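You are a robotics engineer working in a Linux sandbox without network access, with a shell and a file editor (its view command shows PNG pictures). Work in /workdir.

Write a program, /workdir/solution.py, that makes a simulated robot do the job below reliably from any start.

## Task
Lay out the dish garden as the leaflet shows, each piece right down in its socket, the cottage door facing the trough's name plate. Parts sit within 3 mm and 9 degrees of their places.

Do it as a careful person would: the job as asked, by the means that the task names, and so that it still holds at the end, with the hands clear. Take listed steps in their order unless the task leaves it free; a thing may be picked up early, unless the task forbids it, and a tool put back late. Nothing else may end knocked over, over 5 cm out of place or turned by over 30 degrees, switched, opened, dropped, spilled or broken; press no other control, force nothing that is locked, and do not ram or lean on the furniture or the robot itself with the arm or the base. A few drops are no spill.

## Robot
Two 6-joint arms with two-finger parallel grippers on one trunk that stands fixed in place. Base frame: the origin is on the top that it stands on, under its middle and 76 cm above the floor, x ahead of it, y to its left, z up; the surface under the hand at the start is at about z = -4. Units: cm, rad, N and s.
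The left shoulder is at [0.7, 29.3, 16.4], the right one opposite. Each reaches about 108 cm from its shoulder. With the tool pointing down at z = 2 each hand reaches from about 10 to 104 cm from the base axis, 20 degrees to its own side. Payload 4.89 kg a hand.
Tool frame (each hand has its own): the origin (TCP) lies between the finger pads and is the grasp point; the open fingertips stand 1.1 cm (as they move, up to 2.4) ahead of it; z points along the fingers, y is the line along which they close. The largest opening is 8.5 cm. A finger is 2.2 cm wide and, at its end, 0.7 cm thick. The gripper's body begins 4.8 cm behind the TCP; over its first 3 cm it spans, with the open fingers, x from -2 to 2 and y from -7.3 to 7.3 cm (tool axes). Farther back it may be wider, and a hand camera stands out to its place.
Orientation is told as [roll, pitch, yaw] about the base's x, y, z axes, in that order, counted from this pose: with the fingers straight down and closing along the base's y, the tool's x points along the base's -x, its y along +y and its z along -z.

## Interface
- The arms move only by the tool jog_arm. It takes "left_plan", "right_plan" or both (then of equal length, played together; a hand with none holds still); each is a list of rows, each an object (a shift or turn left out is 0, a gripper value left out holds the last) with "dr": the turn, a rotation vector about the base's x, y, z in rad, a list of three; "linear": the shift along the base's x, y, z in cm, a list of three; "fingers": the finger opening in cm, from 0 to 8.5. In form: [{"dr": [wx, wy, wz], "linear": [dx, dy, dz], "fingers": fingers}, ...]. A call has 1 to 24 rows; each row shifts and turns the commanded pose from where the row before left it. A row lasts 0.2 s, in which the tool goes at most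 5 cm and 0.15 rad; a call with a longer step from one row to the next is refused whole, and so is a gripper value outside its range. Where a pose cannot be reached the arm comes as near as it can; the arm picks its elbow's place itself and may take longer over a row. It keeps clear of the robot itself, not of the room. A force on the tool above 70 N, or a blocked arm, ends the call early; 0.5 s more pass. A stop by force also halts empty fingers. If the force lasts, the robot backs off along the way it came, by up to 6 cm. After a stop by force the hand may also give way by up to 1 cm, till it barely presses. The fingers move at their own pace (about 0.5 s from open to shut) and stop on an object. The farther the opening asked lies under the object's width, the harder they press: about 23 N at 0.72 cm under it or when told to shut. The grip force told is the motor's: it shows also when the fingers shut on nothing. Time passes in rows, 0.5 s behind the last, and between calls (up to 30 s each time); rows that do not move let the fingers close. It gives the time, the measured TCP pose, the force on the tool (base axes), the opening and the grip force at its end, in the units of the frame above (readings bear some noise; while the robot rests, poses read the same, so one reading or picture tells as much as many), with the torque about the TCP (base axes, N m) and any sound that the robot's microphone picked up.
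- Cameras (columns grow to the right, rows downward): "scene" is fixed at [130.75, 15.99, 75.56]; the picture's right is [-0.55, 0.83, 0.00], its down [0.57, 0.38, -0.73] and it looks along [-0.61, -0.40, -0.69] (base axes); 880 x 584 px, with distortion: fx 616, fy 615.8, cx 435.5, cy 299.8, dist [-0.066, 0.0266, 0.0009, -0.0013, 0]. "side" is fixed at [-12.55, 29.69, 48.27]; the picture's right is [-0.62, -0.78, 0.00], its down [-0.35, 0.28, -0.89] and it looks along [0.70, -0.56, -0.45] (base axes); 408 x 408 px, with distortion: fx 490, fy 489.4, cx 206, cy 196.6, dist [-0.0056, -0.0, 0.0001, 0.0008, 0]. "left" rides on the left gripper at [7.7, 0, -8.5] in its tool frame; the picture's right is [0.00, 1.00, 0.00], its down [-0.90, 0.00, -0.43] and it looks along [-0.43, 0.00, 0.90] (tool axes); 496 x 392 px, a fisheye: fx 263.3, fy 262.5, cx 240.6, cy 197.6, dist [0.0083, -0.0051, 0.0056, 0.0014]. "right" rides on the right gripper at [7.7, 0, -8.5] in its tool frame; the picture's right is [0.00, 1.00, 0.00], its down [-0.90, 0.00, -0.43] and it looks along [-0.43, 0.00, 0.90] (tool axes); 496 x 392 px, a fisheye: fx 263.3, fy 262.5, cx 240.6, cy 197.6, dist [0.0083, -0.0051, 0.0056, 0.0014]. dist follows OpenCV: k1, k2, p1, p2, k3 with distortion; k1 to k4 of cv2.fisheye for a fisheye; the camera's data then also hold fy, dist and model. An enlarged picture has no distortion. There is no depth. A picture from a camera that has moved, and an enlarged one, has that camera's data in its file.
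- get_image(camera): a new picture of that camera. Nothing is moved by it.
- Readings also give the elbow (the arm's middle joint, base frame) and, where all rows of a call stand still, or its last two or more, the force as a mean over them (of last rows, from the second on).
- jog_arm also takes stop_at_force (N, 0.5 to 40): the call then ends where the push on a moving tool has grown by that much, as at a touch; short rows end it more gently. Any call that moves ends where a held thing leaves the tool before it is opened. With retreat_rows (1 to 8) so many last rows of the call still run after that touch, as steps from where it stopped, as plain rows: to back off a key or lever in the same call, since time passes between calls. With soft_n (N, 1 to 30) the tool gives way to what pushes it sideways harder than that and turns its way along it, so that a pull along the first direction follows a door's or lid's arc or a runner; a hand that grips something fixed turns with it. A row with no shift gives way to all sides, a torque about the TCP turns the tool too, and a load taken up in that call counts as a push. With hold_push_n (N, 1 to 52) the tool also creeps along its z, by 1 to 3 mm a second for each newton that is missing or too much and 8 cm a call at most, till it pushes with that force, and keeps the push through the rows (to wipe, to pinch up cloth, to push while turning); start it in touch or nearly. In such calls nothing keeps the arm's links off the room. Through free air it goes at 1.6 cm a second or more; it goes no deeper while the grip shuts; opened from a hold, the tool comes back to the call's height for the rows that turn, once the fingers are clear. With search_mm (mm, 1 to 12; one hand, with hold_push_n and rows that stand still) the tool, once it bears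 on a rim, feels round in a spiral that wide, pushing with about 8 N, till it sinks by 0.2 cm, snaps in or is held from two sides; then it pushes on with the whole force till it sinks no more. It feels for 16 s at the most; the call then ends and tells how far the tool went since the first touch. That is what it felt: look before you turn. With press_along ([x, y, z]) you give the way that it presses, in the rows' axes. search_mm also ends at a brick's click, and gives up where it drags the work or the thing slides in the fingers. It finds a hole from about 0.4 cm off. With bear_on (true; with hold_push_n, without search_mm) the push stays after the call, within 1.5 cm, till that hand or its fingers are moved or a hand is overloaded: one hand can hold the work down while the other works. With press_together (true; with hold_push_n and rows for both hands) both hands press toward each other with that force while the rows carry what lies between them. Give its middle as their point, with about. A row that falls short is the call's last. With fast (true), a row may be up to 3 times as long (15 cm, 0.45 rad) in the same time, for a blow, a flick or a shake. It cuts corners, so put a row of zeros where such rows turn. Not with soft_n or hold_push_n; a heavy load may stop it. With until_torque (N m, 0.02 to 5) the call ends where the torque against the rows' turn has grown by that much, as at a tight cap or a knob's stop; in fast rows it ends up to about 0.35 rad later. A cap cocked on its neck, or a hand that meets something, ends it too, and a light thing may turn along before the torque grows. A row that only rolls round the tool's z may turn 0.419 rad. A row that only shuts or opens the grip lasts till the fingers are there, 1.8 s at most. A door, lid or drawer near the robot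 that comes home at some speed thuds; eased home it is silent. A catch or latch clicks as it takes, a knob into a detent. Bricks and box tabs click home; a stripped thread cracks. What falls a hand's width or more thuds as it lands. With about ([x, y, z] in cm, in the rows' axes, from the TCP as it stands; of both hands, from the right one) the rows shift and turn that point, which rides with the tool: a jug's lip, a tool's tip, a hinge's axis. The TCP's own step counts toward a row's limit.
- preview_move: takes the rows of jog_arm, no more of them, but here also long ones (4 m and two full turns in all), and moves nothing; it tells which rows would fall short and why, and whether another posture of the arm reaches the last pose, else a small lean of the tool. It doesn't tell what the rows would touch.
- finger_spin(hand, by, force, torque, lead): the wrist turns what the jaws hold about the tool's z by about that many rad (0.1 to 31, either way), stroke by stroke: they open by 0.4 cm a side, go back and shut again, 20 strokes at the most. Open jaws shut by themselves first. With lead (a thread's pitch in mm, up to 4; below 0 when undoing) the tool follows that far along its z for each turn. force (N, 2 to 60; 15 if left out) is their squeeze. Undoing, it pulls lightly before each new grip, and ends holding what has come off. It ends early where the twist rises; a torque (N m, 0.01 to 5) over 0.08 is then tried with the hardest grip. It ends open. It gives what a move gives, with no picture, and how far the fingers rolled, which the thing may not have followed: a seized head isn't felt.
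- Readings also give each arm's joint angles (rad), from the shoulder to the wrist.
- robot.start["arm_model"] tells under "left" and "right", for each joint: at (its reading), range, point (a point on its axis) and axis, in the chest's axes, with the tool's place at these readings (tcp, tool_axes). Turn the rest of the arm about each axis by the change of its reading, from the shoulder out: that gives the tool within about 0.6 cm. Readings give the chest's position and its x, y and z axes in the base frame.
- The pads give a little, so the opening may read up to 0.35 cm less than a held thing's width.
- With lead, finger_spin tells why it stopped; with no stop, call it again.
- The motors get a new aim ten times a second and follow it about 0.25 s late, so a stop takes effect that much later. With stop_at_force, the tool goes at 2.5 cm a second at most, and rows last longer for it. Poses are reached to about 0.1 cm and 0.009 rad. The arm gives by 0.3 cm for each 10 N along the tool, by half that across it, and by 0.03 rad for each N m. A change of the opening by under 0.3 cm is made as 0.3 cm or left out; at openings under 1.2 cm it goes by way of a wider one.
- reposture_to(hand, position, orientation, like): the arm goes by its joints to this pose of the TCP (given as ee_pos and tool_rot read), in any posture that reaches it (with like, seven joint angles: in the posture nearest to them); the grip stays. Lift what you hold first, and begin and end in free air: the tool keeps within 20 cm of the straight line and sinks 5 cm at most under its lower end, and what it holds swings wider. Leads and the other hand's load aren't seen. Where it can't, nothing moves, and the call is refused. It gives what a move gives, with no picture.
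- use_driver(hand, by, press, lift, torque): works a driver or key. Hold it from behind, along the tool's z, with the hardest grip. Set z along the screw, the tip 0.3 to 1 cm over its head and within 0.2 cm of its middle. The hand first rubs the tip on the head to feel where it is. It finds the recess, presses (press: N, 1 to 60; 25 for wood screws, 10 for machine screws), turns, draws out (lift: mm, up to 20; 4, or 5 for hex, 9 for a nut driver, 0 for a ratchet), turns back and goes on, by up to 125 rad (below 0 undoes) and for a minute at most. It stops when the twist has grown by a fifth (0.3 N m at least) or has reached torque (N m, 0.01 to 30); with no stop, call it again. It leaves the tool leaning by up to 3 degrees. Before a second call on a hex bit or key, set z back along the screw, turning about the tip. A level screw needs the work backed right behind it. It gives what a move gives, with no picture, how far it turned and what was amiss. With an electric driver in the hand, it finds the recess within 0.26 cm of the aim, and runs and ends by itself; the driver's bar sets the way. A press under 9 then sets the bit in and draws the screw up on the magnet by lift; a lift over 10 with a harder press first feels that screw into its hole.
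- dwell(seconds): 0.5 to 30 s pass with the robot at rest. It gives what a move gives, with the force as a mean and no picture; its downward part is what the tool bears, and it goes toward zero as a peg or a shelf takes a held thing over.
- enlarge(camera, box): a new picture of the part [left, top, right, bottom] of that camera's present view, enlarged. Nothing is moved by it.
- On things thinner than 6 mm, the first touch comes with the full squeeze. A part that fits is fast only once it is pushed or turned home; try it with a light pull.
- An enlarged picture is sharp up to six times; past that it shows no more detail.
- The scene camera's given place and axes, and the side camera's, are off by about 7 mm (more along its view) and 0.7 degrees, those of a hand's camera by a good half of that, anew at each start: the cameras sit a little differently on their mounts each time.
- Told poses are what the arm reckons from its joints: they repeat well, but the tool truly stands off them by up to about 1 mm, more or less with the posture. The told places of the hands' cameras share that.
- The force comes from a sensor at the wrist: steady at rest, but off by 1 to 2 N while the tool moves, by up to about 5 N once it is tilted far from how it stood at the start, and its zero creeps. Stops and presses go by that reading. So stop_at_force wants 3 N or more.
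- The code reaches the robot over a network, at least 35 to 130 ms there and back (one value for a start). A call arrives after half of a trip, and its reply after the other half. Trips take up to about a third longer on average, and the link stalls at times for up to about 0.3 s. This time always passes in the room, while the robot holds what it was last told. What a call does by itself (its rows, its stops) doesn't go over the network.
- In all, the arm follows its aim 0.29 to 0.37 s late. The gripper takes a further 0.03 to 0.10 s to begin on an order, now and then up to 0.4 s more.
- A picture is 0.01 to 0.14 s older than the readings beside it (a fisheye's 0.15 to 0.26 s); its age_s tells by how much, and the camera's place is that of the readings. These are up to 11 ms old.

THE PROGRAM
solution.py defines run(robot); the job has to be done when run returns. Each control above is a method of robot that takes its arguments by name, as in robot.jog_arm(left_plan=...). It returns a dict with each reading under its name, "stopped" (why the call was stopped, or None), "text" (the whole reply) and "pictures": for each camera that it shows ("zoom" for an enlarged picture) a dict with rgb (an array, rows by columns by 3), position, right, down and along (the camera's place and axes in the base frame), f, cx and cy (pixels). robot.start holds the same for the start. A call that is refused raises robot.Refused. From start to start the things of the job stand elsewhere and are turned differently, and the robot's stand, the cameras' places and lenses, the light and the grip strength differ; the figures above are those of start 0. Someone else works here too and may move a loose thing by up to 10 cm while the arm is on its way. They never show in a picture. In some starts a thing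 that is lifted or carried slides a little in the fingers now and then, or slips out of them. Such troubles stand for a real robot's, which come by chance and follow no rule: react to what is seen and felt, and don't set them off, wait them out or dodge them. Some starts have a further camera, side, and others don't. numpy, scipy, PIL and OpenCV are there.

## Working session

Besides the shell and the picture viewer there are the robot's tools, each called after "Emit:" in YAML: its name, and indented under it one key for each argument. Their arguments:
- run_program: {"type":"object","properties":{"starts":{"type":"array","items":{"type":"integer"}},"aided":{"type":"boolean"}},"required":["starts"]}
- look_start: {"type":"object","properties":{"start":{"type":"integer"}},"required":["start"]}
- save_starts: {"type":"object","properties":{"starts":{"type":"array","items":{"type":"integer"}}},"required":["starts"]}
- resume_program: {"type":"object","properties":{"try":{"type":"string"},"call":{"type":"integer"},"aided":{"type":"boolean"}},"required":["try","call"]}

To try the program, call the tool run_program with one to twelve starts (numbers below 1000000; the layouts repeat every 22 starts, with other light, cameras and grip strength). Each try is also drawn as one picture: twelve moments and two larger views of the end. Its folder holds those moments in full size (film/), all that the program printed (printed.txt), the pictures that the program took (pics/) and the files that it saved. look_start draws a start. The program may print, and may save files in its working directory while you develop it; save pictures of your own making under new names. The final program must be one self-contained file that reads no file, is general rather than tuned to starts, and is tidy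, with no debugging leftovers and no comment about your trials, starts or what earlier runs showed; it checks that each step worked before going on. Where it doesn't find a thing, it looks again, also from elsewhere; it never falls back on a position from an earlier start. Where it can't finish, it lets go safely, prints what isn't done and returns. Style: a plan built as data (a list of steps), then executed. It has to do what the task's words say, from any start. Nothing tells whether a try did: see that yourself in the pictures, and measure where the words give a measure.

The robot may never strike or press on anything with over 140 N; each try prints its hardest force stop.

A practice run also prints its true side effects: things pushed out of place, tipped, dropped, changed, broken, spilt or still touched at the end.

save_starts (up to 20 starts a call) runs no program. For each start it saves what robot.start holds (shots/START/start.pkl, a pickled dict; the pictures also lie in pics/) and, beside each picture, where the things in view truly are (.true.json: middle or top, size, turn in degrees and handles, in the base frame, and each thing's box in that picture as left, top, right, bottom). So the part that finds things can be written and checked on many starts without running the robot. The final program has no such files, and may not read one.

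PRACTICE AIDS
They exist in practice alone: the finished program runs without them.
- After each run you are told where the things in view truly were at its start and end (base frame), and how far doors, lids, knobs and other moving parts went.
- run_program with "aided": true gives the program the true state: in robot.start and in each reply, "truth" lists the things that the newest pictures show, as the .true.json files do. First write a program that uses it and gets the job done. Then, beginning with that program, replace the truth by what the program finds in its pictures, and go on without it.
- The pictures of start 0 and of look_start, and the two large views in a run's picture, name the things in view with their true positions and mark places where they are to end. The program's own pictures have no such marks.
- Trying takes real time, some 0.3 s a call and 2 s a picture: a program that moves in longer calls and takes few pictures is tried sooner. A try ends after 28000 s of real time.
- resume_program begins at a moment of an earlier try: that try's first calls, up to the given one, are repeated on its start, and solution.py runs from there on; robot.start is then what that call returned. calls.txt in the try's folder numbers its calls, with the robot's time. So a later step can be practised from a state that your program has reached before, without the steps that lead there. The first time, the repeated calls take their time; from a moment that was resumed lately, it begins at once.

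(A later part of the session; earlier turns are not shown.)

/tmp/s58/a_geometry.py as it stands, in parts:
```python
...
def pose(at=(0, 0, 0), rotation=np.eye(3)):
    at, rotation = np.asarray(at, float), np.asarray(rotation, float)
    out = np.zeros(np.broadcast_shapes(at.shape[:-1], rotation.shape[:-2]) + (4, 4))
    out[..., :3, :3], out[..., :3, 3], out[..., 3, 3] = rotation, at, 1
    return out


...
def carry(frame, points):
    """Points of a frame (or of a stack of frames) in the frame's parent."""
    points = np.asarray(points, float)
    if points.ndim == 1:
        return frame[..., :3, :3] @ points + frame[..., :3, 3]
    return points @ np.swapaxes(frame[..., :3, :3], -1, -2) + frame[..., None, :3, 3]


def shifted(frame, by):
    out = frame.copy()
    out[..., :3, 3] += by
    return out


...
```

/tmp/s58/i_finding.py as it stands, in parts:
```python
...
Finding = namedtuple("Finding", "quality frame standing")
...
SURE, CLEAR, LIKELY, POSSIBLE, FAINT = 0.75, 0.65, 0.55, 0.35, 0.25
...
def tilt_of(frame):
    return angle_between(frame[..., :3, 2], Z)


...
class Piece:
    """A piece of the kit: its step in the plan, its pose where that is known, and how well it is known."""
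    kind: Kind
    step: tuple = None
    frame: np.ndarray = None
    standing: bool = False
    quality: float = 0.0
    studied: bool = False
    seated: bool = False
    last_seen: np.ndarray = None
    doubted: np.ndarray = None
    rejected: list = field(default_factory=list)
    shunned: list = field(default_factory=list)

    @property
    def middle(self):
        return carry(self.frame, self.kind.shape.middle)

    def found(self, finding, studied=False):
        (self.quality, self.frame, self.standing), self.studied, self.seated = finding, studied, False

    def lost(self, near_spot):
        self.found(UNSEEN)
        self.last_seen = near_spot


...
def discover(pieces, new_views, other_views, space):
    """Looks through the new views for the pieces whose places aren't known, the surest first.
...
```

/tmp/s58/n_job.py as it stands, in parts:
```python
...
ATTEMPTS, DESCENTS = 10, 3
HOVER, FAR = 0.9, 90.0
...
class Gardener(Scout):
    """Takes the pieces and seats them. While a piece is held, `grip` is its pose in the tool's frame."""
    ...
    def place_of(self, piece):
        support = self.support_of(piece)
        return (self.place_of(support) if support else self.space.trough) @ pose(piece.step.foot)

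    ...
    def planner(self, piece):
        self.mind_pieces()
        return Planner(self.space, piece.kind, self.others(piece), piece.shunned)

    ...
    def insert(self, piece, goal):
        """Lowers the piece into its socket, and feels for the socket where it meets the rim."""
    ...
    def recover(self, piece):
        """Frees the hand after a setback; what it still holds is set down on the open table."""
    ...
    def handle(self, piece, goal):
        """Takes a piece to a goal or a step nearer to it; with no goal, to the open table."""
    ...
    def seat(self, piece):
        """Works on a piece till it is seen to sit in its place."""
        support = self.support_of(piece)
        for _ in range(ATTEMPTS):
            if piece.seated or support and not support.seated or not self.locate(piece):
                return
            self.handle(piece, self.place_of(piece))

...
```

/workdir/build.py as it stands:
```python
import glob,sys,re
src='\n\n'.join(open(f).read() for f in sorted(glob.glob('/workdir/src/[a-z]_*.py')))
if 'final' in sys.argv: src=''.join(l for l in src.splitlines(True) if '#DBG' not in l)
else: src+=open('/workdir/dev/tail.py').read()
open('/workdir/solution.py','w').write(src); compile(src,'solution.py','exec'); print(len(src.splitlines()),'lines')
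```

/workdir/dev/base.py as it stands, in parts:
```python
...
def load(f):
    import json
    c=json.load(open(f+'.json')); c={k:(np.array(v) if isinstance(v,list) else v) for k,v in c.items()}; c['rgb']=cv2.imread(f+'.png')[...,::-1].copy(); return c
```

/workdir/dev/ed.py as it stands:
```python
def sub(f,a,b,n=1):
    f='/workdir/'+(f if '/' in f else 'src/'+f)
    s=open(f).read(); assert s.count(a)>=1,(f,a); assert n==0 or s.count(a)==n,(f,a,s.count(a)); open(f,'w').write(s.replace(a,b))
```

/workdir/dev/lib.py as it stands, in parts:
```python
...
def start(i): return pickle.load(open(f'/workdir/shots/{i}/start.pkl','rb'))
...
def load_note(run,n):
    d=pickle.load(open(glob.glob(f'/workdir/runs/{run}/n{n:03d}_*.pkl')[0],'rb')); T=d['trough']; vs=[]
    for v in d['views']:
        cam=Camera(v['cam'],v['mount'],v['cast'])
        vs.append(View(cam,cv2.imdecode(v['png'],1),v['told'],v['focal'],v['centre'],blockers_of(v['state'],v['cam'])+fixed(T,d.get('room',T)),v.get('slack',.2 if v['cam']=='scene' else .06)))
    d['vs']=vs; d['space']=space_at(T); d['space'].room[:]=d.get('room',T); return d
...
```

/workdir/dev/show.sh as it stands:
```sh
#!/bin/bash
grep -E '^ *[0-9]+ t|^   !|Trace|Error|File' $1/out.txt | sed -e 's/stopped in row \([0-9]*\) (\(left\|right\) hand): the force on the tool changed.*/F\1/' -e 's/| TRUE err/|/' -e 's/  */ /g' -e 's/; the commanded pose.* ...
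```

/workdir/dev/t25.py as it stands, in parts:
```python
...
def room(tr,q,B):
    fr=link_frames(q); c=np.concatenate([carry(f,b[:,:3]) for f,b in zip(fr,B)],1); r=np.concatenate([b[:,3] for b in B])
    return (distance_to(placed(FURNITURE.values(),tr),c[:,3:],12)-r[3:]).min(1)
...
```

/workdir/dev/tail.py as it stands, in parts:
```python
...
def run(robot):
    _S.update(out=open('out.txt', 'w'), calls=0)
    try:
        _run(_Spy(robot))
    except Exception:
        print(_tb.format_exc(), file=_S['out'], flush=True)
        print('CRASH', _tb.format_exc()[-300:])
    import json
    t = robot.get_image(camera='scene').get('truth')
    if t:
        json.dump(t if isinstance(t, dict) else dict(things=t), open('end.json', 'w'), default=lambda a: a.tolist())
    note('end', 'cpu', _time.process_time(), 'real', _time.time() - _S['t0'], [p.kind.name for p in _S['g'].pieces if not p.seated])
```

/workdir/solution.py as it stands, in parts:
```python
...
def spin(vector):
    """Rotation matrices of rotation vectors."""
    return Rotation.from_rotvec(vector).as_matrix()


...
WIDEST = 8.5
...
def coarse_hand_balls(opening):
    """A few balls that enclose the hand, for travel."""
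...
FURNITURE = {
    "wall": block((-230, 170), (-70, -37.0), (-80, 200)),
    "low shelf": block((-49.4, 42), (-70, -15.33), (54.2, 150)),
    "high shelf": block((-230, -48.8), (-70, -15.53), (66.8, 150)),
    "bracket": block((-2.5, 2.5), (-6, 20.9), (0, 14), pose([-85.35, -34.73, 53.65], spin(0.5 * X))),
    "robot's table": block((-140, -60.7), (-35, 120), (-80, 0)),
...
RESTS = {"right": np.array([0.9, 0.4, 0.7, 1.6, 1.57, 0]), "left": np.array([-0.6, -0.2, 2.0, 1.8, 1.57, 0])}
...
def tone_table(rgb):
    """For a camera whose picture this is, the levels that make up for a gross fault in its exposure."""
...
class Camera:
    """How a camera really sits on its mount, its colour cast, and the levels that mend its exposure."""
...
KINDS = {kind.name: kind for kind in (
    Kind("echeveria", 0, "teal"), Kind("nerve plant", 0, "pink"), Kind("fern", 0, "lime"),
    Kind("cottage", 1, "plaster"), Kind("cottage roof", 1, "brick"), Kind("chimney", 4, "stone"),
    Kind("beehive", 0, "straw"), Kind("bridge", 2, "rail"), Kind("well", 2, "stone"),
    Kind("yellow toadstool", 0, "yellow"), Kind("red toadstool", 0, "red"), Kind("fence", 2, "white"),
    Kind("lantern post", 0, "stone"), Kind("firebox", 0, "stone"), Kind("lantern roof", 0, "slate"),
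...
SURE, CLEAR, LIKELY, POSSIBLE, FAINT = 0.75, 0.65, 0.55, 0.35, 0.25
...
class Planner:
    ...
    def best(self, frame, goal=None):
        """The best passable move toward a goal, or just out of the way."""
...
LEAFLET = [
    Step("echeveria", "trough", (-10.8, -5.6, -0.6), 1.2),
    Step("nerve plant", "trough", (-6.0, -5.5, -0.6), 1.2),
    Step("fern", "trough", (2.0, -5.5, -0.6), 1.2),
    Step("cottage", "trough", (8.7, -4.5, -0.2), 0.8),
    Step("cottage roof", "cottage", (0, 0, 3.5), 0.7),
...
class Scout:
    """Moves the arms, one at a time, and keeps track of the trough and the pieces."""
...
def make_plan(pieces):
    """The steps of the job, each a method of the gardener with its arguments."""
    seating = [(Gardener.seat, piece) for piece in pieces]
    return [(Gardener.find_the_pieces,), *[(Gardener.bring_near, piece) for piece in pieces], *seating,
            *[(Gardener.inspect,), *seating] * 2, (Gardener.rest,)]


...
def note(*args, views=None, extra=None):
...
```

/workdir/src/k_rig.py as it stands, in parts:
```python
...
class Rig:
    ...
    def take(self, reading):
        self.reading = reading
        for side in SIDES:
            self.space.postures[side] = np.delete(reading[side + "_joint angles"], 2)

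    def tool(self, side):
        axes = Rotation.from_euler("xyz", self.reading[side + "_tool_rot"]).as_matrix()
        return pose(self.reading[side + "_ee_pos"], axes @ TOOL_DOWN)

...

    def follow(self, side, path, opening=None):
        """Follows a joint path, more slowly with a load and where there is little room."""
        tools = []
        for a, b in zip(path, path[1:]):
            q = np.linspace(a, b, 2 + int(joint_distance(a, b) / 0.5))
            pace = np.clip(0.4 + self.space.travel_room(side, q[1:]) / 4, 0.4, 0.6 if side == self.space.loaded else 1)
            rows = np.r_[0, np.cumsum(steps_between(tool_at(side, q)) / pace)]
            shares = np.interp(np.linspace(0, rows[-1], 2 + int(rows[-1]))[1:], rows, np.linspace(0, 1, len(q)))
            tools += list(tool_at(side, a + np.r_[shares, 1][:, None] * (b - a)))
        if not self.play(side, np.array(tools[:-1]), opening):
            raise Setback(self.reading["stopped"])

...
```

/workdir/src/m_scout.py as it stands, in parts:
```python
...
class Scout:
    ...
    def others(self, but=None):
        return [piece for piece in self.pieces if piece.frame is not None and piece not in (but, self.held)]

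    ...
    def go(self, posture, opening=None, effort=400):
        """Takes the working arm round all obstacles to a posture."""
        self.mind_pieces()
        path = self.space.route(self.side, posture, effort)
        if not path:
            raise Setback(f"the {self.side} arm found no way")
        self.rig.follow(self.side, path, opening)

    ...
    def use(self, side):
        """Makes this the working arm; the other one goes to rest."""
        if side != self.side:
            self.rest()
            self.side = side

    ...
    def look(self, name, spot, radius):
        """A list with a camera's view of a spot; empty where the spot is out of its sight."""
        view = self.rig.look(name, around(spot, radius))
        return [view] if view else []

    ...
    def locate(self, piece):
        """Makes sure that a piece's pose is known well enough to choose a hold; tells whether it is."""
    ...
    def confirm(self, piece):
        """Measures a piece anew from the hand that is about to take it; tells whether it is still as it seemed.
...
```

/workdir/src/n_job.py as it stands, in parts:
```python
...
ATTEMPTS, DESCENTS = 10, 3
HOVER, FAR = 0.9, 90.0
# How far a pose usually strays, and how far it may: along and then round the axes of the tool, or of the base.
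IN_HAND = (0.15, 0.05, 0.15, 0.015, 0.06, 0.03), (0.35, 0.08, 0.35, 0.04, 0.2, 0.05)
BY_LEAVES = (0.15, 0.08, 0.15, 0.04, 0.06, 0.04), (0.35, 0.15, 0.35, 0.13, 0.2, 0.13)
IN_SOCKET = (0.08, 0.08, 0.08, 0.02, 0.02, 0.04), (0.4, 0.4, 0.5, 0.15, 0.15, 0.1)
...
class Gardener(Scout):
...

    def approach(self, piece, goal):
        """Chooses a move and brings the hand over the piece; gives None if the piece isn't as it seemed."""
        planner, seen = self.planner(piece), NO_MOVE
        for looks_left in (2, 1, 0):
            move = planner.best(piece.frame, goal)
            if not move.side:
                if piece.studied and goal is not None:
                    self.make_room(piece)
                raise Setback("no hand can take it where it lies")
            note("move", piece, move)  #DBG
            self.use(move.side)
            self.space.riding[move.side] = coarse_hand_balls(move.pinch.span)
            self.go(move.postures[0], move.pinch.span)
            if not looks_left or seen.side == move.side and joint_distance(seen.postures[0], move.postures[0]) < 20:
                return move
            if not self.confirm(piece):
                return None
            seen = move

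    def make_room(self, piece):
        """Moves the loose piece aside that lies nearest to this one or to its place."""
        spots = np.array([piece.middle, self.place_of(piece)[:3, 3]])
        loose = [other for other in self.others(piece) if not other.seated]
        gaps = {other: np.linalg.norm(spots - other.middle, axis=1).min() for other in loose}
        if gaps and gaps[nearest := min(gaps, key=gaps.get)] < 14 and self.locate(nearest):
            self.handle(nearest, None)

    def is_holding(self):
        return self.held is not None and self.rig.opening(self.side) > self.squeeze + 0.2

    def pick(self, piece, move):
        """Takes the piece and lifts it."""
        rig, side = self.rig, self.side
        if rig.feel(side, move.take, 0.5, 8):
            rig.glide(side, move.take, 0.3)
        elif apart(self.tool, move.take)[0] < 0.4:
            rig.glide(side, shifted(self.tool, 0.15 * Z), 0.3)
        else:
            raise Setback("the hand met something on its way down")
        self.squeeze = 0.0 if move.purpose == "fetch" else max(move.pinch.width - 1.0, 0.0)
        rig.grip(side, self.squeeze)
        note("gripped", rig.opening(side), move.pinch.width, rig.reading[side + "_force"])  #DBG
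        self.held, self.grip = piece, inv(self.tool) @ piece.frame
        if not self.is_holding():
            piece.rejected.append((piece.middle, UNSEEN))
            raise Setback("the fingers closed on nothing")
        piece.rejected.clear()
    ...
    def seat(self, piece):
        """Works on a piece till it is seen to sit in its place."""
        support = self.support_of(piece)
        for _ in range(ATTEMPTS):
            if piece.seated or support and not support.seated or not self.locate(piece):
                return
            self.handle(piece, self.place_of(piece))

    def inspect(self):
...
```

```bash
cd /workdir; grep -n "TROUBLES" src/a_geometry.py; sed -n 228,240p runs/034_start405/calls.txt | cut -c1-200; python - <<'E'
import sys; sys.path.insert(0,'dev')
from ed import sub
sub('k_rig.py','''    def follow(self, side, path, opening=None):''','''    def wait(self, seconds=0.5):
        """Rests for about that long; gives the time after it."""
        self.take(self.robot.dwell(seconds=float(np.clip(seconds, 0.5, 30))))
        return self.reading["clock"]

    def follow(self, side, path, opening=None):''')
sub('i_finding.py','''    seated: bool = False
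''','''    seated: bool = False
    stubborn: bool = False
''')
open('src/m_scout.py','a').write('''
    def follow(self, piece, track, delay=0.5):
        """After a delay, adds to a track the time and the pose at which a piece lies; tells whether it was seen."""
        spot = carry(track[-1][1] if track else piece.frame, piece.kind.shape.middle)
        time, seen = self.rig.wait(delay), Piece(piece.kind)
        views = [view for name in (self.side, "scene") for view in self.look(name, spot, 10)]
        discover([seen, *self.others(piece)], views, [], self.space)
        if lying := seen.quality > CLEAR and not seen.standing:
            track.append((time, seen.frame))
        return lying
''')
sub('n_job.py','''            note("move", piece, move)  #DBG
            self.use(move.side)
            self.space.riding[move.side] = coarse_hand_balls(move.pinch.span)
            self.go(move.postures[0], move.pinch.span)
''','''            note("move", piece, move)  #DBG
            self.hover(move)
''')
sub('n_job.py','''            if not self.confirm(piece):
                return None
            seen = move
''','''            if not self.confirm(piece):
                return self.waylay(piece, goal) if tilt_of(piece.frame) > 0.3 else None
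            seen = move

    def waylay(self, piece, goal):
        """Waits over the way of a piece that is rolling off, till it comes by; gives None if it doesn't roll."""
        def speed():
            (start, first), (end, last) = track[0], track[-1]
            return carry(last - first, piece.kind.shape.middle) * [1, 1, 0] / (end - start)

        def pose_at(time):
            return shifted(track[-1][1], speed() * (time - track[-1][0]))

        track = []
        if not (self.follow(piece, track) and self.follow(piece, track, 5) and 0.08 < np.linalg.norm(speed()) < 1):
            return None
        due = self.rig.wait() + HEAD_START
        piece.frame = pose_at(due)
        move = self.planner(piece).best(piece.frame, goal)
        note("waylay", piece, speed(), due, *[move] * bool(move.side))  #DBG
        if not move.side:
            return None
        move = move._replace(pinch=move.pinch._replace(span=min(move.pinch.span + 2.0, WIDEST)))
        self.hover(move)
        self.follow(piece, track)
        shutting = self.rig.wait(due - GRIP_TIME - self.rig.wait()) + GRIP_TIME
        off = carry(pose_at(shutting), piece.kind.shape.middle) - piece.middle
        note("waited", piece, Finding(1, pose_at(shutting - GRIP_TIME), False), speed(), len(track), shutting, off)  #DBG
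        piece.frame = shifted(piece.frame, off * [1, 1, 0])
        return move._replace(take=shifted(move.take, off * [1, 1, 0])) if np.linalg.norm(off) < 4 else None
''')
sub('n_job.py','''    def approach(self, piece, goal):''','''    def hover(self, move):
        """Brings the open hand to where a move begins."""
        self.use(move.side)
        self.space.riding[move.side] = coarse_hand_balls(move.pinch.span)
        self.go(move.postures[0], move.pinch.span)

    def approach(self, piece, goal):''')
sub('n_job.py','''HOVER, FAR = 0.9, 90.0
''','''HOVER, FAR = 0.9, 90.0
# Seconds for getting ahead of a rolling piece, and for coming down and shutting the fingers.
HEAD_START, GRIP_TIME = 35.0, 5.5
''')
sub('n_job.py','''        for _ in range(ATTEMPTS):
            if piece.seated or support and not support.seated or not self.locate(piece):
                return
            self.handle(piece, self.place_of(piece))
''','''        for _ in range(2 if piece.stubborn else ATTEMPTS):
            if piece.seated or support and not support.seated or not self.locate(piece):
                return
            self.handle(piece, self.place_of(piece))
        piece.stubborn = not piece.seated
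''')
E
grep -n -A4 "^def carry" src/a_geometry.py
cat > dev/mkresume.py <<'E'
import sys,glob,pickle,base64,subprocess
run,n,side,name=sys.argv[1],int(sys.argv[2]),sys.argv[3],sys.argv[4]
d=pickle.load(open(glob.glob(f'/workdir/runs/{run}/n{n:03d}_*.pkl')[0],'rb'))
cams={}
for f in sorted(glob.glob(f'/workdir/runs/{run}/n*_*.pkl'))[:60]:
    for v in pickle.load(open(f,'rb'))['views']: cams[v['cam']]=(v['mount'].tolist(),v['cast'].tolist())
st=dict(cams=cams,trough=d['trough'].tolist(),room=d['room'].tolist(),pieces=[(None if f is None else f.tolist(),s) for _,f,s in d['pieces']])
subprocess.run(['python','/workdir/build.py','dev'])
open('/workdir/solution.py','a').write(f'''

_ST = {st!r}
_LIMIT = 500
def _run(robot):
    robot._robot.start['pictures'] = {{c: robot._robot.get_image(camera=c)['pictures'][c] for c in _ST['cams']}}
    g = Gardener(robot)
    for c, (m, k) in _ST['cams'].items():
        g.rig.cameras[c].mount, g.rig.cameras[c].cast = np.array(m), np.float32(k)
    g.space.trough[:], g.space.room[:], g.space.fixtures, g.side = _ST['trough'], _ST['room'], FURNITURE, {side!r}
    for p, (f, s) in zip(g.pieces, _ST['pieces']):
        p.found(Finding(0.9, np.array(f), tilt_of(np.array(f)) < 0.05), True)
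        p.seated = s
    p = next(p for p in g.pieces if p.kind.name == {name!r})
    g.held, g.grip, g.squeeze = p, pose(), 1.6
    g.recover(p)
    g.seat(p)
''')
E
python dev/mkresume.py 034_start405 80 left beehive
```

```text
26:TROUBLES = (Setback, ArithmeticError, LookupError, ValueError, cv2.error)
228 511.6 s jog_arm
229 516.2 s jog_arm
230 517.3 s jog_arm
231 518.6 s jog_arm
232 520.4 s jog_arm
233 522.1 s jog_arm
234 525.7 s jog_arm
235 527.0 s jog_arm
236 528.7 s jog_arm
237 532.9 s jog_arm
238 533.0 s enlarge
239 533.0 s enlarge
240 540.2 s jog_arm
74:def carry(frame, points):
75-    """Points of a frame (or of a stack of frames) in the frame's parent."""
76-    points = np.asarray(points, float)
77-    if points.ndim == 1:
78-        return frame[..., :3, :3] @ points + frame[..., :3, 3]
2662 lines
```

Emit:
resume_program:
  try: "034_start405"
  call: 234
  aided: true

```text
start 405: the program ran to its end; ended at 526 s after 4 calls; force stops 0; side effects: none; picture: runs/035_start405/film.png
truly, at the start (base frame, cm): cottage middle [48.5, -31.8, -0.7], turned -180.0 degrees; cottage roof middle [30.4, -3.6, -1.1], turned 74.0 degrees; cottage chimney middle [40.6, -2.3, -2.3], turned 53.0 degrees; plug fern middle [100.0, -18.6, 0.1], turned 63.0 degrees; garden toadstool middle [60.6, -0.7, -1.9], turned -170.0 degrees; picket fence middle [40.5, -24.5, -0.8], turned -180.0 degrees; wishing well middle [58.0, -20.8, -0.1], turned -137.0 degrees; plug nerve plant middle [88.2, -5.5, -0.3], turned -9.0 degrees; lantern post middle [37.8, -11.1, -0.6], turned -26.0 degrees; picket fence middle [40.5, -17.4, -0.8], turned -180.0 degrees; garden bridge middle [58.7, -30.5, -0.9], turned -117.0 degrees; lantern firebox middle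 [96.6, -34.7, -1.6], turned -91.0 degrees; garden toadstool middle [45.9, -6.7, -0.7], turned -59.0 degrees; plug echeveria middle [54.9, -9.3, -0.2], turned 55.0 degrees; lantern roof middle [53.8, -2.1, -2.2], turned 32.0 degrees; straw beehive middle [103.4, -4.1, -0.8], turned 91.0 degrees
truly, at the end (base frame, cm): cottage middle [88.6, -23.8, 1.9], turned 180.0 degrees; cottage roof middle [88.6, -23.8, 5.0], turned -180.0 degrees; cottage chimney middle [87.3, -23.8, 6.7], turned -1.0 degrees; plug fern middle [81.8, -24.7, 2.3], turned -74.0 degrees; garden toadstool middle [60.6, -0.7, -1.9], turned -170.0 degrees; picket fence middle [40.5, -24.5, -0.8], turned -180.0 degrees; wishing well middle [58.0, -20.8, -0.1], turned -137.0 degrees; plug nerve plant middle [73.7, -24.9, 1.9], turned -125.0 degrees; lantern post middle [37.8, -11.1, -0.6], turned -26.0 degrees; picket fence middle [40.5, -17.4, -0.8], turned -180.0 degrees; garden bridge middle [58.7, -30.5, -0.9], turned -117.0 degrees; lantern firebox middle [96.6, -34.7, -1.6], turned -91.0 degrees; garden toadstool middle [45.9, -6.7, -0.7], turned -59.0 degrees; plug echeveria middle [69.2, -24.9, 2.0], turned 33.0 degrees; lantern roof middle [53.8, -2.1, -2.2], turned 32.0 degrees; straw beehive middle [75.7, 1.8, -2.8], turned 169.0 degrees
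CRASH ^^^^^^^^^^^^^^^^^
  File "solution.py", line 1856, in jog
    self.take(self.robot.jog_arm(**{side + "_plan": rows}, **options))
              ~~~~~~~~~~~~~~~~~~^^^^^^^^^^^^^^^^^^^^^^^^^^^^^^^^^^^^^
  File "solution.py", line 2617, in call
    raise TimeoutError('dev limit')
TimeoutError: dev limit
```

```bash
cd /workdir; python - <<'E'
import sys; sys.path.insert(0,'dev')
from ed import sub
sub('dev/tail.py',"calls=0)","calls=0, t0=_time.time())")
sub('dev/mkresume.py',"_LIMIT = 500","_LIMIT = 700")
E
python dev/mkresume.py 034_start405 80 left beehive
```

```text
2662 lines
```

Emit:
resume_program:
  try: "034_start405"
  call: 234
  aided: true

```text
start 405: the program ran to its end; ended at 591 s after 36 calls; force stops 0; side effects: none; picture: runs/036_start405/film.png
truly, at the start (base frame, cm): cottage middle [48.5, -31.8, -0.7], turned -180.0 degrees; cottage roof middle [30.4, -3.6, -1.1], turned 74.0 degrees; cottage chimney middle [40.6, -2.3, -2.3], turned 53.0 degrees; plug fern middle [100.0, -18.6, 0.1], turned 63.0 degrees; garden toadstool middle [60.6, -0.7, -1.9], turned -170.0 degrees; picket fence middle [40.5, -24.5, -0.8], turned -180.0 degrees; wishing well middle [58.0, -20.8, -0.1], turned -137.0 degrees; plug nerve plant middle [88.2, -5.5, -0.3], turned -9.0 degrees; lantern post middle [37.8, -11.1, -0.6], turned -26.0 degrees; picket fence middle [40.5, -17.4, -0.8], turned -180.0 degrees; garden bridge middle [58.7, -30.5, -0.9], turned -117.0 degrees; lantern firebox middle [96.6, -34.7, -1.6], turned -91.0 degrees; garden toadstool middle [45.9, -6.7, -0.7], turned -59.0 degrees; plug echeveria middle [54.9, -9.3, -0.2], turned 55.0 degrees; lantern roof middle [53.8, -2.1, -2.2], turned 32.0 degrees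; straw beehive middle [103.4, -4.1, -0.8], turned 91.0 degrees
truly, at the end (base frame, cm): cottage middle [88.6, -23.8, 1.9], turned 180.0 degrees; cottage roof middle [88.6, -23.8, 5.0], turned -180.0 degrees; cottage chimney middle [87.3, -23.8, 6.7], turned -1.0 degrees; plug fern middle [81.8, -24.7, 2.3], turned -74.0 degrees; garden toadstool middle [60.6, -0.7, -1.9], turned -170.0 degrees; picket fence middle [40.5, -24.5, -0.8], turned -180.0 degrees; wishing well middle [58.0, -20.8, -0.1], turned -137.0 degrees; plug nerve plant middle [73.7, -24.9, 1.9], turned -125.0 degrees; lantern post middle [37.8, -11.1, -0.6], turned -26.0 degrees; picket fence middle [40.5, -17.4, -0.8], turned -180.0 degrees; garden bridge middle [58.7, -30.5, -0.9], turned -117.0 degrees; lantern firebox middle [96.6, -34.7, -1.6], turned -91.0 degrees; garden toadstool middle [45.9, -6.7, -0.7], turned -59.0 degrees; plug echeveria middle [69.2, -24.9, 2.0], turned 33.0 degrees; lantern roof middle [53.8, -2.1, -2.2], turned 32.0 degrees; straw beehive middle [69.2, -19.3, 1.5], turned -18.0 degrees
```

```bash
cd /workdir; dev/show.sh runs/036_start405 220
```

```text
 1 t550 c11 study beehive q 0.97 foot [ 1.37 24.69 -4.01] tilt 0.0 yaw -0 S | [-0.08 -0.11 0.04] tilt 0 yaw 87.0 foot -4.0
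 2 t550 c11 move beehive left seat w2.60 cost 2.0 tilts 0/0 cam low tip-foot [-0.52 0.3 1.56] 
 3 t558 c14 confirm beehive q 0.92 foot [ 1.36 24.74 -4.01] tilt 0.0 yaw 1 S True | [-0.1 -0.06 0.04] tilt 0 yaw 87.0 foot -4.0
 4 t558 c14 move beehive left seat w2.60 cost 1.9 tilts 0/0 cam low tip-foot [-0.52 0.3 1.56] 
 5 t567 c18 gripped 2.47 2.60 [1.0, -0.1, 0.6] 
 6 t579 c25 sight beehive q 0.90 foot [-10.64 -0.1 1.53] tilt 0.3 yaw -105 moved [-0.07 -0.11 0.02] 0.40 | [ 0.01 -0.01 0.08] tilt 1 yaw -18.0 foot 1.5 REG [('track', 0.84), ('l', 0.7, [0.03, -0.01]), ('s', 0.82, [-0.03,
 7 t586 c28 touch [-0.04 -0. 0.04] [0.9, 0.1, 1.1] True 
 8 t589 c32 check beehive q 0.96 foot [-10.61 -0.03 -0.55] tilt 0.5 yaw 0 off [-0.03 -0.03 0.05] | [-0.08 -0.04 -0. ] tilt 0 yaw -18.0 foot -0.6 REG [('track', 0.84), ('s', 0.84, [-0.01, 0.0]), ('l', 0.78, [-0.0, -0.01])
 9 t589 c32 end cpu 8.76 real 156.71 ['bridge', 'well', 'yellow toadstool', 'red toadstool', 'fence', 'fence', 'lantern post', 'firebox', 'lantern roof'] 
```

```bash
cd /workdir; cat runs/036_start405/calls.txt | sed -n 230,250p; ls runs/036_start405/film | head -20; cat runs/036_start405/out.txt | head -3 | cut -c1-200
```

```text
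230 517.3 s jog_arm
231 518.6 s jog_arm
232 520.4 s jog_arm
233 522.1 s jog_arm
234 527.7 s jog_arm
235 527.8 s get_image
236 527.9 s get_image
237 527.9 s get_image
238 529.3 s jog_arm
239 531.4 s jog_arm
240 536.4 s jog_arm
241 538.8 s jog_arm
242 540.2 s jog_arm
243 542.3 s jog_arm
244 546.5 s jog_arm
245 546.5 s enlarge
246 549.5 s jog_arm
247 549.6 s enlarge
248 549.7 s enlarge
249 557.5 s jog_arm
250 557.6 s enlarge
00_522s.png
01_522s.png
02_528s.png
03_528s.png
04_558s.png
05_558s.png
06_588s.png
07_588s.png
08_590s.png
09_590s.png
10_591s.png
11_591s.png
  1 t550 c11 study beehive q 0.97 foot [ 1.37 24.69 -4.01] tilt 0.0 yaw -0 S | TRUE err [-0.08 -0.11  0.04] tilt 0 yaw 87.0 foot -4.0
  2 t550 c11 move beehive left seat w2.60 cost 2.0 tilts 0/0 cam low tip-foot [-0.52  0.3   1.56] 
  3 t558 c14 confirm beehive q 0.92 foot [ 1.36 24.74 -4.01] tilt 0.0 yaw 1 S True | TRUE err [-0.1  -0.06  0.04] tilt 0 yaw 87.0 foot -4.0
```

View /workdir/runs/036_start405/film.png

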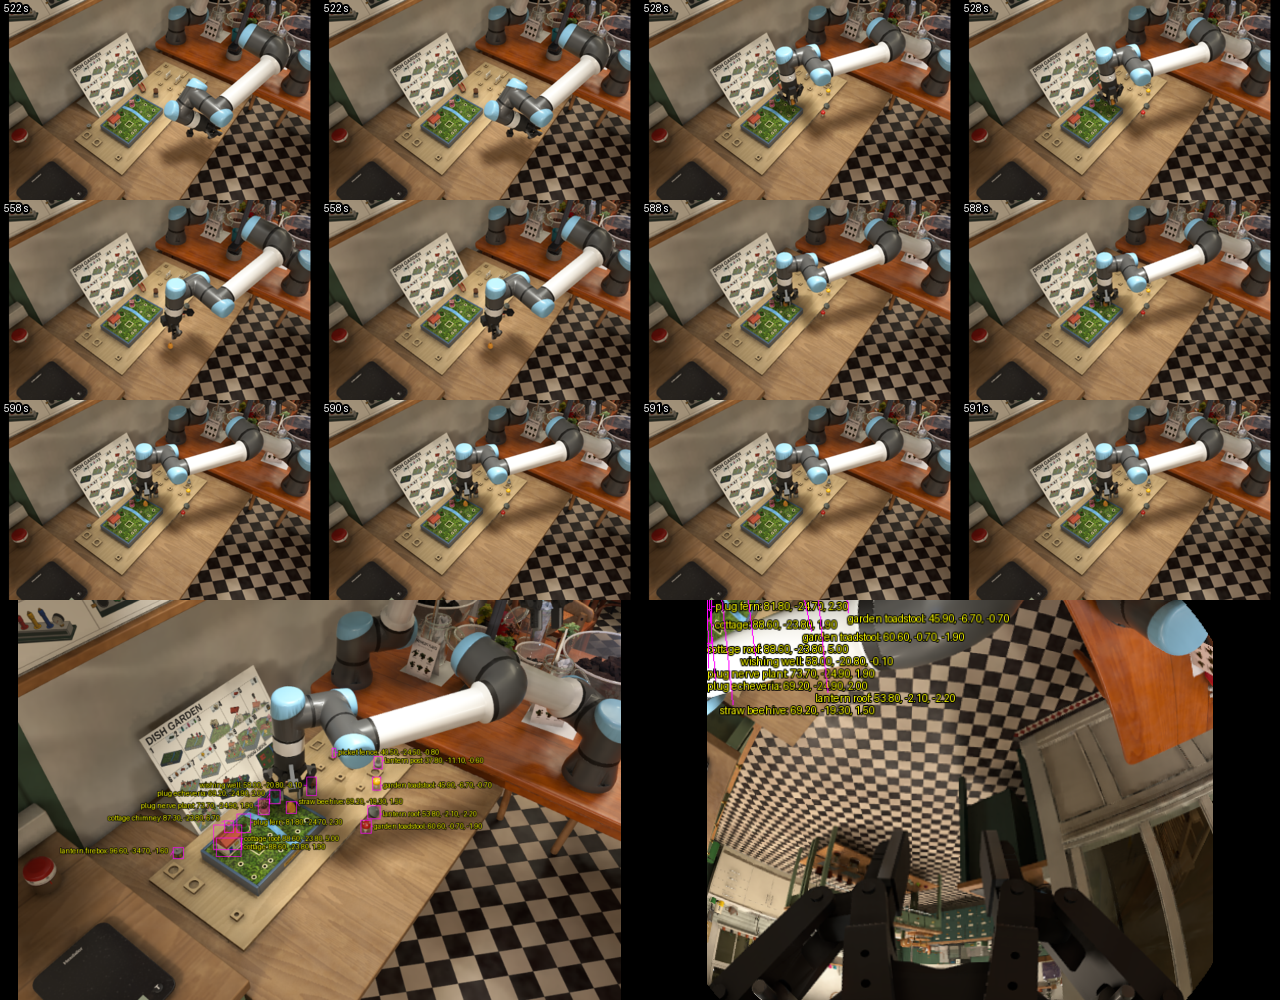

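```bash
cd /workdir; python - <<'E'
import sys; sys.path.insert(0,'dev')
from ed import sub
sub('dev/mkresume.py',"""    g.held, g.grip, g.squeeze = p, pose(), 1.6
    g.recover(p)
""","""    p.lost(np.r_[g.tool[:2, 3], -2.5])
    g.space.riding[g.side] = coarse_hand_balls(3.6)
""")
E
python dev/mkresume.py 034_start405 80 left beehive
```

```text
2662 lines
```

Emit:
resume_program:
  try: "034_start405"
  call: 236
  aided: true

```text
start 405: the program ran to its end; ended at 629 s after 54 calls; force stops 0; side effects: none; picture: runs/037_start405/film.png
truly, at the start (base frame, cm): cottage middle [48.5, -31.8, -0.7], turned -180.0 degrees; cottage roof middle [30.4, -3.6, -1.1], turned 74.0 degrees; cottage chimney middle [40.6, -2.3, -2.3], turned 53.0 degrees; plug fern middle [100.0, -18.6, 0.1], turned 63.0 degrees; garden toadstool middle [60.6, -0.7, -1.9], turned -170.0 degrees; picket fence middle [40.5, -24.5, -0.8], turned -180.0 degrees; wishing well middle [58.0, -20.8, -0.1], turned -137.0 degrees; plug nerve plant middle [88.2, -5.5, -0.3], turned -9.0 degrees; lantern post middle [37.8, -11.1, -0.6], turned -26.0 degrees; picket fence middle [40.5, -17.4, -0.8], turned -180.0 degrees; garden bridge middle [58.7, -30.5, -0.9], turned -117.0 degrees; lantern firebox middle [96.6, -34.7, -1.6], turned -91.0 degrees; garden toadstool middle [45.9, -6.7, -0.7], turned -59.0 degrees; plug echeveria middle [54.9, -9.3, -0.2], turned 55.0 degrees; lantern roof middle [53.8, -2.1, -2.2], turned 32.0 degrees; straw beehive middle [103.4, -4.1, -0.8], turned 91.0 degrees
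truly, at the end (base frame, cm): cottage middle [88.6, -23.8, 1.9], turned 180.0 degrees; cottage roof middle [88.6, -23.8, 5.0], turned -180.0 degrees; cottage chimney middle [87.3, -23.8, 6.7], turned -1.0 degrees; plug fern middle [81.8, -24.7, 2.3], turned -74.0 degrees; garden toadstool middle [60.6, -0.7, -1.9], turned -170.0 degrees; picket fence middle [40.5, -24.5, -0.8], turned -180.0 degrees; wishing well middle [58.0, -20.8, -0.1], turned -137.0 degrees; plug nerve plant middle [73.7, -24.9, 1.9], turned -125.0 degrees; lantern post middle [37.8, -11.1, -0.6], turned -26.0 degrees; picket fence middle [40.5, -17.4, -0.8], turned -180.0 degrees; garden bridge middle [58.7, -30.5, -0.9], turned -117.0 degrees; lantern firebox middle [96.6, -34.7, -1.6], turned -91.0 degrees; garden toadstool middle [45.9, -6.7, -0.7], turned -59.0 degrees; plug echeveria middle [69.2, -24.9, 2.0], turned 33.0 degrees; lantern roof middle [53.8, -2.1, -2.2], turned 32.0 degrees; straw beehive middle [69.2, -19.2, 1.5], turned 18.0 degrees
```

```bash
cd /workdir; dev/show.sh runs/037_start405 220
```

```text
 1 t533 c3 found beehive q 0.83 foot [-11.78 5.35 2.06] tilt 97.0 yaw -38 | [-0.06 -0.07 0.01] tilt 97 yaw 16.0 foot -0.1
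 2 t540 c8 study beehive q 0.87 foot [-11.81 5.33 2.06] tilt 97.6 yaw -71 | [-0.1 -0.09 -0.01] tilt 97 yaw 16.0 foot -0.1
 3 t540 c8 move beehive right stage w2.60 cost 6.4 tilts 58/40 cam low tip-foot [-0.3 -0. 0.99] 
 4 t558 c13 confirm beehive q 0.73 foot [-11.68 5.37 2.04] tilt 97.7 yaw -71 True | [ 0.03 -0.04 -0.03] tilt 97 yaw 16.0 foot -0.1
 5 t558 c13 move beehive right stage w2.60 cost 6.6 tilts 58/40 cam low tip-foot [-0.3 -0. 0.99] 
 6 t565 c17 gripped 2.55 2.60 [-3.4, -2.2, -1.5] 
 7 t579 c24 sight beehive q 0.80 foot [-12. 25.01 -2.73] tilt 1.1 yaw 134 moved [0.02 0.05 0.05] 1.35 | [-0.04 0.08 0.02] tilt 1 yaw 21.0 foot -2.8
 8 t587 c28 move beehive left seat w2.60 cost 2.5 tilts 10/10 cam low tip-foot [-0.59 -0. 1.67] 
 9 t597 c32 confirm beehive q 0.96 foot [-12.08 24.87 -4. ] tilt 0.0 yaw 3 S True | [-0.14 -0.03 0.05] tilt 0 yaw 21.0 foot -4.0
 10 t597 c32 move beehive left seat w2.60 cost 2.2 tilts 10/10 cam low tip-foot [ 0.42 -0.42 1.67] 
 11 t608 c36 gripped 2.47 2.60 [0.9, -0.6, 0.7] 
 12 t617 c43 sight beehive q 0.81 foot [-10.6 -0.04 1.45] tilt 0.6 yaw 0 moved [-0.02 -0.04 -0.05] 0.38 | [-0.03 -0.04 -0. ] tilt 2 yaw 18.0 foot 1.4 REG [('track', 0.85), ('l', 0.75, [-0.02, -0.01]), ('s', 0.84, [0.0, -
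 13 t625 c46 touch [0. 0.03 0.02] [1.0, -0.3, 1.1] True 
 14 t628 c50 check beehive q 0.93 foot [-10.62 0.01 -0.57] tilt 0.2 yaw 0 off [-0.01 0.02 0.03] | [-0.07 -0.09 -0.02] tilt 0 yaw 18.0 foot -0.6 REG [('track', 0.85), ('s', 0.85, [-0.01, 0.0]), ('l', 0.82, [-0.02, 0.0])]
 15 t628 c50 end cpu 13.80 real 220.38 ['bridge', 'well', 'yellow toadstool', 'red toadstool', 'fence', 'fence', 'lantern post', 'firebox', 'lantern roof'] 
```

```bash
cd /workdir; python dev/mkresume.py 034_start405 80 left beehive; cat >> solution.py <<'E'

_confirm, _follow, _F = Scout.confirm, Scout.follow, dict(n=0, t0=None)
def _c(self, piece):
    _F['n'] += 1
    if _F['n'] <= 2:
        piece.standing = piece.studied = False
        return False
    return _confirm(self, piece)
def _f(self, piece, track, delay=0.5):
    ok = _follow(self, piece, track, delay)
    if ok:
        note('follow', piece, Finding(1, track[-1][1], False), track[-1][0])
        if _F['n'] == 2:
            _F['t0'] = _F['t0'] or track[0][0] + 46
            track[-1] = track[-1][0], shifted(track[-1][1], np.array([0.1, -0.1, 0]) * (track[-1][0] - _F['t0']))
    return ok
Scout.confirm, Scout.follow = _c, _f
E
```

```text
2662 lines
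```

Emit:
resume_program:
  try: "034_start405"
  call: 236
  aided: true

```text
start 405: the program ran to its end; ended at 690 s after 82 calls; force stops 0; side effects: none; picture: runs/038_start405/film.png
truly, at the start (base frame, cm): cottage middle [48.5, -31.8, -0.7], turned -180.0 degrees; cottage roof middle [30.4, -3.6, -1.1], turned 74.0 degrees; cottage chimney middle [40.6, -2.3, -2.3], turned 53.0 degrees; plug fern middle [100.0, -18.6, 0.1], turned 63.0 degrees; garden toadstool middle [60.6, -0.7, -1.9], turned -170.0 degrees; picket fence middle [40.5, -24.5, -0.8], turned -180.0 degrees; wishing well middle [58.0, -20.8, -0.1], turned -137.0 degrees; plug nerve plant middle [88.2, -5.5, -0.3], turned -9.0 degrees; lantern post middle [37.8, -11.1, -0.6], turned -26.0 degrees; picket fence middle [40.5, -17.4, -0.8], turned -180.0 degrees; garden bridge middle [58.7, -30.5, -0.9], turned -117.0 degrees; lantern firebox middle [96.6, -34.7, -1.6], turned -91.0 degrees; garden toadstool middle [45.9, -6.7, -0.7], turned -59.0 degrees; plug echeveria middle [54.9, -9.3, -0.2], turned 55.0 degrees; lantern roof middle [53.8, -2.1, -2.2], turned 32.0 degrees; straw beehive middle [103.4, -4.1, -0.8], turned 91.0 degrees
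truly, at the end (base frame, cm): cottage middle [88.6, -23.8, 1.9], turned 180.0 degrees; cottage roof middle [88.6, -23.8, 5.0], turned -180.0 degrees; cottage chimney middle [87.3, -23.8, 6.7], turned -1.0 degrees; plug fern middle [81.8, -24.7, 2.3], turned -74.0 degrees; garden toadstool middle [60.6, -0.7, -1.9], turned -170.0 degrees; picket fence middle [40.5, -24.5, -0.8], turned -180.0 degrees; wishing well middle [58.0, -20.8, -0.1], turned -137.0 degrees; plug nerve plant middle [73.7, -24.9, 1.9], turned -125.0 degrees; lantern post middle [37.8, -11.1, -0.6], turned -26.0 degrees; picket fence middle [40.5, -17.4, -0.8], turned -180.0 degrees; garden bridge middle [58.7, -30.5, -0.9], turned -117.0 degrees; lantern firebox middle [96.6, -34.7, -1.6], turned -91.0 degrees; garden toadstool middle [45.9, -6.7, -0.7], turned -59.0 degrees; plug echeveria middle [69.2, -24.9, 2.0], turned 33.0 degrees; lantern roof middle [53.8, -2.1, -2.2], turned 32.0 degrees; straw beehive middle [69.2, -19.3, 1.5], turned 23.0 degrees
```

```bash
cd /workdir; dev/show.sh runs/038_start405 240; tail -32 runs/038_start405/calls.txt | tr '\n' ';'
```

```text
 1 t533 c3 found beehive q 0.83 foot [-11.8 5.33 2.08] tilt 98.0 yaw -49 | [-0.09 -0.09 -0.01] tilt 97 yaw 16.0 foot -0.1
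 2 t540 c8 study beehive q 0.87 foot [-11.81 5.33 2.07] tilt 97.4 yaw -64 | [-0.1 -0.09 0.01] tilt 97 yaw 16.0 foot -0.1
 3 t540 c8 move beehive right stage w2.60 cost 6.4 tilts 57/40 cam low tip-foot [-0.3 -0.01 0.99] 
 4 t558 c14 found beehive q 0.72 foot [-11.64 5.38 2.04] tilt 97.2 yaw -97 | [ 0.06 -0.03 -0.02] tilt 97 yaw 16.0 foot -0.1
 5 t558 c14 follow beehive q 1.00 foot [-11.64 5.38 2.04] tilt 97.2 yaw -97 558.30 | [ 0.06 -0.03 -0.02] tilt 97 yaw 16.0 foot -0.1
 6 t566 c17 found beehive q 0.70 foot [-11.65 5.4 2.07] tilt 96.5 yaw -15 | [ 0.06 -0.01 0.03] tilt 97 yaw 16.0 foot -0.1
 7 t566 c17 follow beehive q 1.00 foot [-11.65 5.4 2.07] tilt 96.5 yaw -15 565.60 | [ 0.06 -0.01 0.03] tilt 97 yaw 16.0 foot -0.1
 8 t576 c23 study beehive q 0.66 foot [-11.69 5.4 2.13] tilt 97.6 yaw -64 | [ 0.02 -0.02 0.06] tilt 97 yaw 16.0 foot -0.1
 9 t576 c23 move beehive right stage w2.60 cost 6.4 tilts 58/40 cam low tip-foot [-0.3 -0.01 0.99] 
 10 t590 c28 found beehive q 0.72 foot [-11.65 5.4 2.05] tilt 97.0 yaw -132 | [ 0.07 -0.01 0. ] tilt 97 yaw 16.0 foot -0.1
 11 t590 c28 follow beehive q 1.00 foot [-11.65 5.4 2.05] tilt 97.0 yaw -132 589.50 | [ 0.07 -0.01 0. ] tilt 97 yaw 16.0 foot -0.1
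 12 t597 c31 found beehive q 0.65 foot [-11.63 5.42 2.19] tilt 98.3 yaw -98 | [ 0.06 -0.01 0.1 ] tilt 97 yaw 16.0 foot -0.1
 13 t607 c37 study beehive q 0.70 foot [-11.66 5.4 2.14] tilt 97.6 yaw -67 | [ 0.05 -0.02 0.07] tilt 97 yaw 16.0 foot -0.1
 14 t607 c37 move beehive right stage w2.60 cost 6.4 tilts 58/40 cam low tip-foot [-0.3 -0.01 0.99] 
 15 t619 c41 confirm beehive q 0.71 foot [-11.66 5.4 2.08] tilt 97.8 yaw -67 True | [ 0.05 -0.02 0. ] tilt 97 yaw 16.0 foot -0.1
 16 t619 c41 move beehive right stage w2.60 cost 6.3 tilts 58/40 cam low tip-foot [-0.3 -0.01 0.99] 
 17 t626 c45 gripped 2.55 2.60 [-3.5, -2.1, -1.2] 
 18 t640 c52 sight beehive q 0.81 foot [-12.07 25.21 -2.86] tilt 2.1 yaw 134 moved [-0. 0.13 -0.01] 2.19 | [ 0.01 0.14 -0.01] tilt 3 yaw 20.0 foot -2.9
 19 t648 c56 move beehive left seat w2.60 cost 2.5 tilts 10/10 cam low tip-foot [-0.59 0. 1.67] 
 20 t659 c60 confirm beehive q 0.95 foot [-12.03 24.88 -4. ] tilt 0.0 yaw -3 S True | [-0.09 -0.03 0.05] tilt 0 yaw 20.0 foot -4.0
 21 t659 c60 move beehive left seat w2.60 cost 2.2 tilts 10/10 cam low tip-foot [ 0.42 -0.42 1.67] 
 22 t669 c64 gripped 2.47 2.60 [0.8, -0.1, 0.7] 
 23 t678 c71 sight beehive q 0.80 foot [-10.58 -0.06 1.51] tilt 0.5 yaw 0 moved [ 0.01 -0.06 -0.05] 0.60 | [-0.04 -0.04 -0.04] tilt 2 yaw 23.0 foot 1.5 REG [('track', 0.85), ('l', 0.76, [-0.03, -0.02]), ('s', 0.84, [0.01, 0.01])]
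 24 t686 c74 touch [0.04 0.01 0.03] [0.8, -0.2, 1.6] True 
 25 t689 c78 check beehive q 0.93 foot [-10.56 0.01 -0.56] tilt 0.2 yaw 0 off [0.04 0.01 0.04] | [-0.02 0. -0.01] tilt 0 yaw 23.0 foot -0.6 REG [('track', 0.86), ('s', 0.86, [-0.01, 0.0]), ('l', 0.82, [-0.01, -0.01])]
 26 t689 c78 end cpu 28.80 real 347.55 ['bridge', 'well', 'yellow toadstool', 'red toadstool', 'fence', 'fence', 'lantern post', 'firebox', 'lantern roof'] 
287 634.5 s jog_arm;288 636.0 s jog_arm;289 640.0 s jog_arm;290 640.0 s enlarge;291 640.1 s enlarge;292 641.8 s jog_arm;293 644.2 s jog_arm;294 645.5 s jog_arm;295 647.8 s jog_arm;296 655.4 s jog_arm;297 659.1 s jog_arm;298 659.2 s enlarge;299 659.3 s enlarge;300 662.3 s jog_arm;301 666.6 s jog_arm;302 667.8 s jog_arm;303 669.3 s jog_arm;304 671.0 s jog_arm;305 672.8 s jog_arm;306 675.7 s jog_arm;307 675.8 s enlarge;308 678.5 s jog_arm;309 678.6 s enlarge;310 678.7 s enlarge;311 680.8 s jog_arm;312 682.0 s jog_arm;313 685.8 s jog_arm;314 687.1 s jog_arm;315 688.8 s jog_arm;316 688.9 s enlarge;317 689.2 s enlarge;318 690.1 s get_image;
```

```bash
cd /workdir; python - <<'E'
import sys; sys.path.insert(0,'dev')
from ed import sub
sub('m_scout.py',"if lying := seen.quality > CLEAR and not seen.standing:","if lying := seen.quality > LIKELY and not seen.standing:")
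sub('n_job.py',"HEAD_START, GRIP_TIME = 35.0, 5.5","HEAD_START, GRIP_TIME = 35.0, 6.0")
E
cd dev; cat > t103.py <<'E'
from t98 import *
d=load_note('034_start405',85); F0=d['frame']; V=np.array([0.228,-0.02,0])
for travel in (8,25,40):
    class R:
        t=564.0
        def wait(s,x=0.5): s.t+=np.clip(x,.5,30); return s.t
    g=Gardener.__new__(Gardener); g.rig=R(); g.space=d['space']; g.space.postures={k:v.copy() for k,v in RESTS.items()}
    g.pieces=[Piece(KINDS[k],s,f,seated=st) for (k,f,st),s in zip(d['pieces'],LEAFLET)]; g.held=None; g.side='right'
    p=g.pieces[6]; p.frame=F0; true=lambda t: shifted(F0,V*(t-543))
    rng=np.random.default_rng(travel)
    def follow(piece,track,delay=0.5):
        t=g.rig.wait(delay); track.append((t,shifted(true(t),rng.normal(size=3)*0.08)@pose(rotation=spin(rng.uniform(0,6)*Z)))); g.rig.t+=2.3; return True
    def hover(m): g.rig.t+=travel
    g.follow,g.hover=follow,hover
    t0=time.time(); m=g.waylay(p,g.place_of(p))
    print(travel,g.rig.t,m and (m.side,m.purpose,m.pinch.span,round(m.cost,1)),'miss',p.middle-carry(true(g.rig.t+6),p.kind.shape.middle),p.middle-g.space.room[:3,3],round(time.time()-t0,1))
E
python t103.py
cd /workdir; python build.py final; cp solution.py snap/final_13.py; cp -r src snap/src_13; awk 'length>120' solution.py | wc -l; grep -n "note(\|REG\|_tb\|DBG" solution.py; python -m pyflakes solution.py 2>&1 | head
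```

```text
8 603.5999999999999 ('right', 'stage', 5.6, np.float64(7.0)) miss [ 0.38  0.42 -0.08] [15.08 20.68 -2.7 ] 6.1
25 603.5999999999999 ('right', 'stage', 5.6, np.float64(7.0)) miss [0.22 0.2  0.08] [14.91 20.45 -2.54] 6.3
40 618.3999999999999 ('right', 'stage', 5.6, np.float64(7.0)) miss [-0.07 -0.05 -0.03] [18.   19.91 -2.65] 6.4
2525 lines
1
python3.13: No module named pyflakes
```

```bash
cd /workdir; awk 'length>120 {print FILENAME": "FNR": "$0}' solution.py; sed -n 1,32p solution.py
```

```text
solution.py: 1835:         self.cameras = {name: Camera(name, tones=tone_table(shot["rgb"])) for name, shot in robot.start["pictures"].items()}
"""Lays out the dish garden as its leaflet shows, with two arms and their cameras.

Lengths are in cm and angles in rad. A pose is a 4 x 4 matrix in the base frame.
"""
from collections import namedtuple
from contextlib import suppress
from copy import copy
from dataclasses import dataclass, field, replace
from functools import cached_property, lru_cache
from itertools import islice

import cv2
import numpy as np
from scipy.optimize import least_squares
from scipy.spatial import ConvexHull
from scipy.spatial.transform import Rotation

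cv2.setNumThreads(1)


class Setback(Exception):
    """Something did not go as it should; the message says what."""


# A fit or a search can break down on a picture that shows too little; that is met like any other setback.
TROUBLES = (Setback, ArithmeticError, LookupError, ValueError, cv2.error)


# ---------------------------------------------------------------- poses and solids

X, Y, Z = np.eye(3)
DEG = np.pi / 180
```

```bash
cd /workdir; python - <<'E'
import sys; sys.path.insert(0,'dev')
from ed import sub
sub('k_rig.py','''        self.cameras = {name: Camera(name, tones=tone_table(shot["rgb"])) for name, shot in robot.start["pictures"].items()}''','''        self.cameras = {name: Camera(name, tones=tone_table(picture["rgb"]))
                        for name, picture in robot.start["pictures"].items()}''')
E
python build.py final; cp solution.py snap/final_13.py; rm -r snap/src_13; cp -r src snap/src_13; awk 'length>120' solution.py | wc -l; python -c "
import solution,pickle
class R: start=pickle.load(open('shots/3/start.pkl','rb'))
g=solution.Gardener(R()); print(len(solution.make_plan(g.pieces)))"
```

```text
2526 lines
0
68
```

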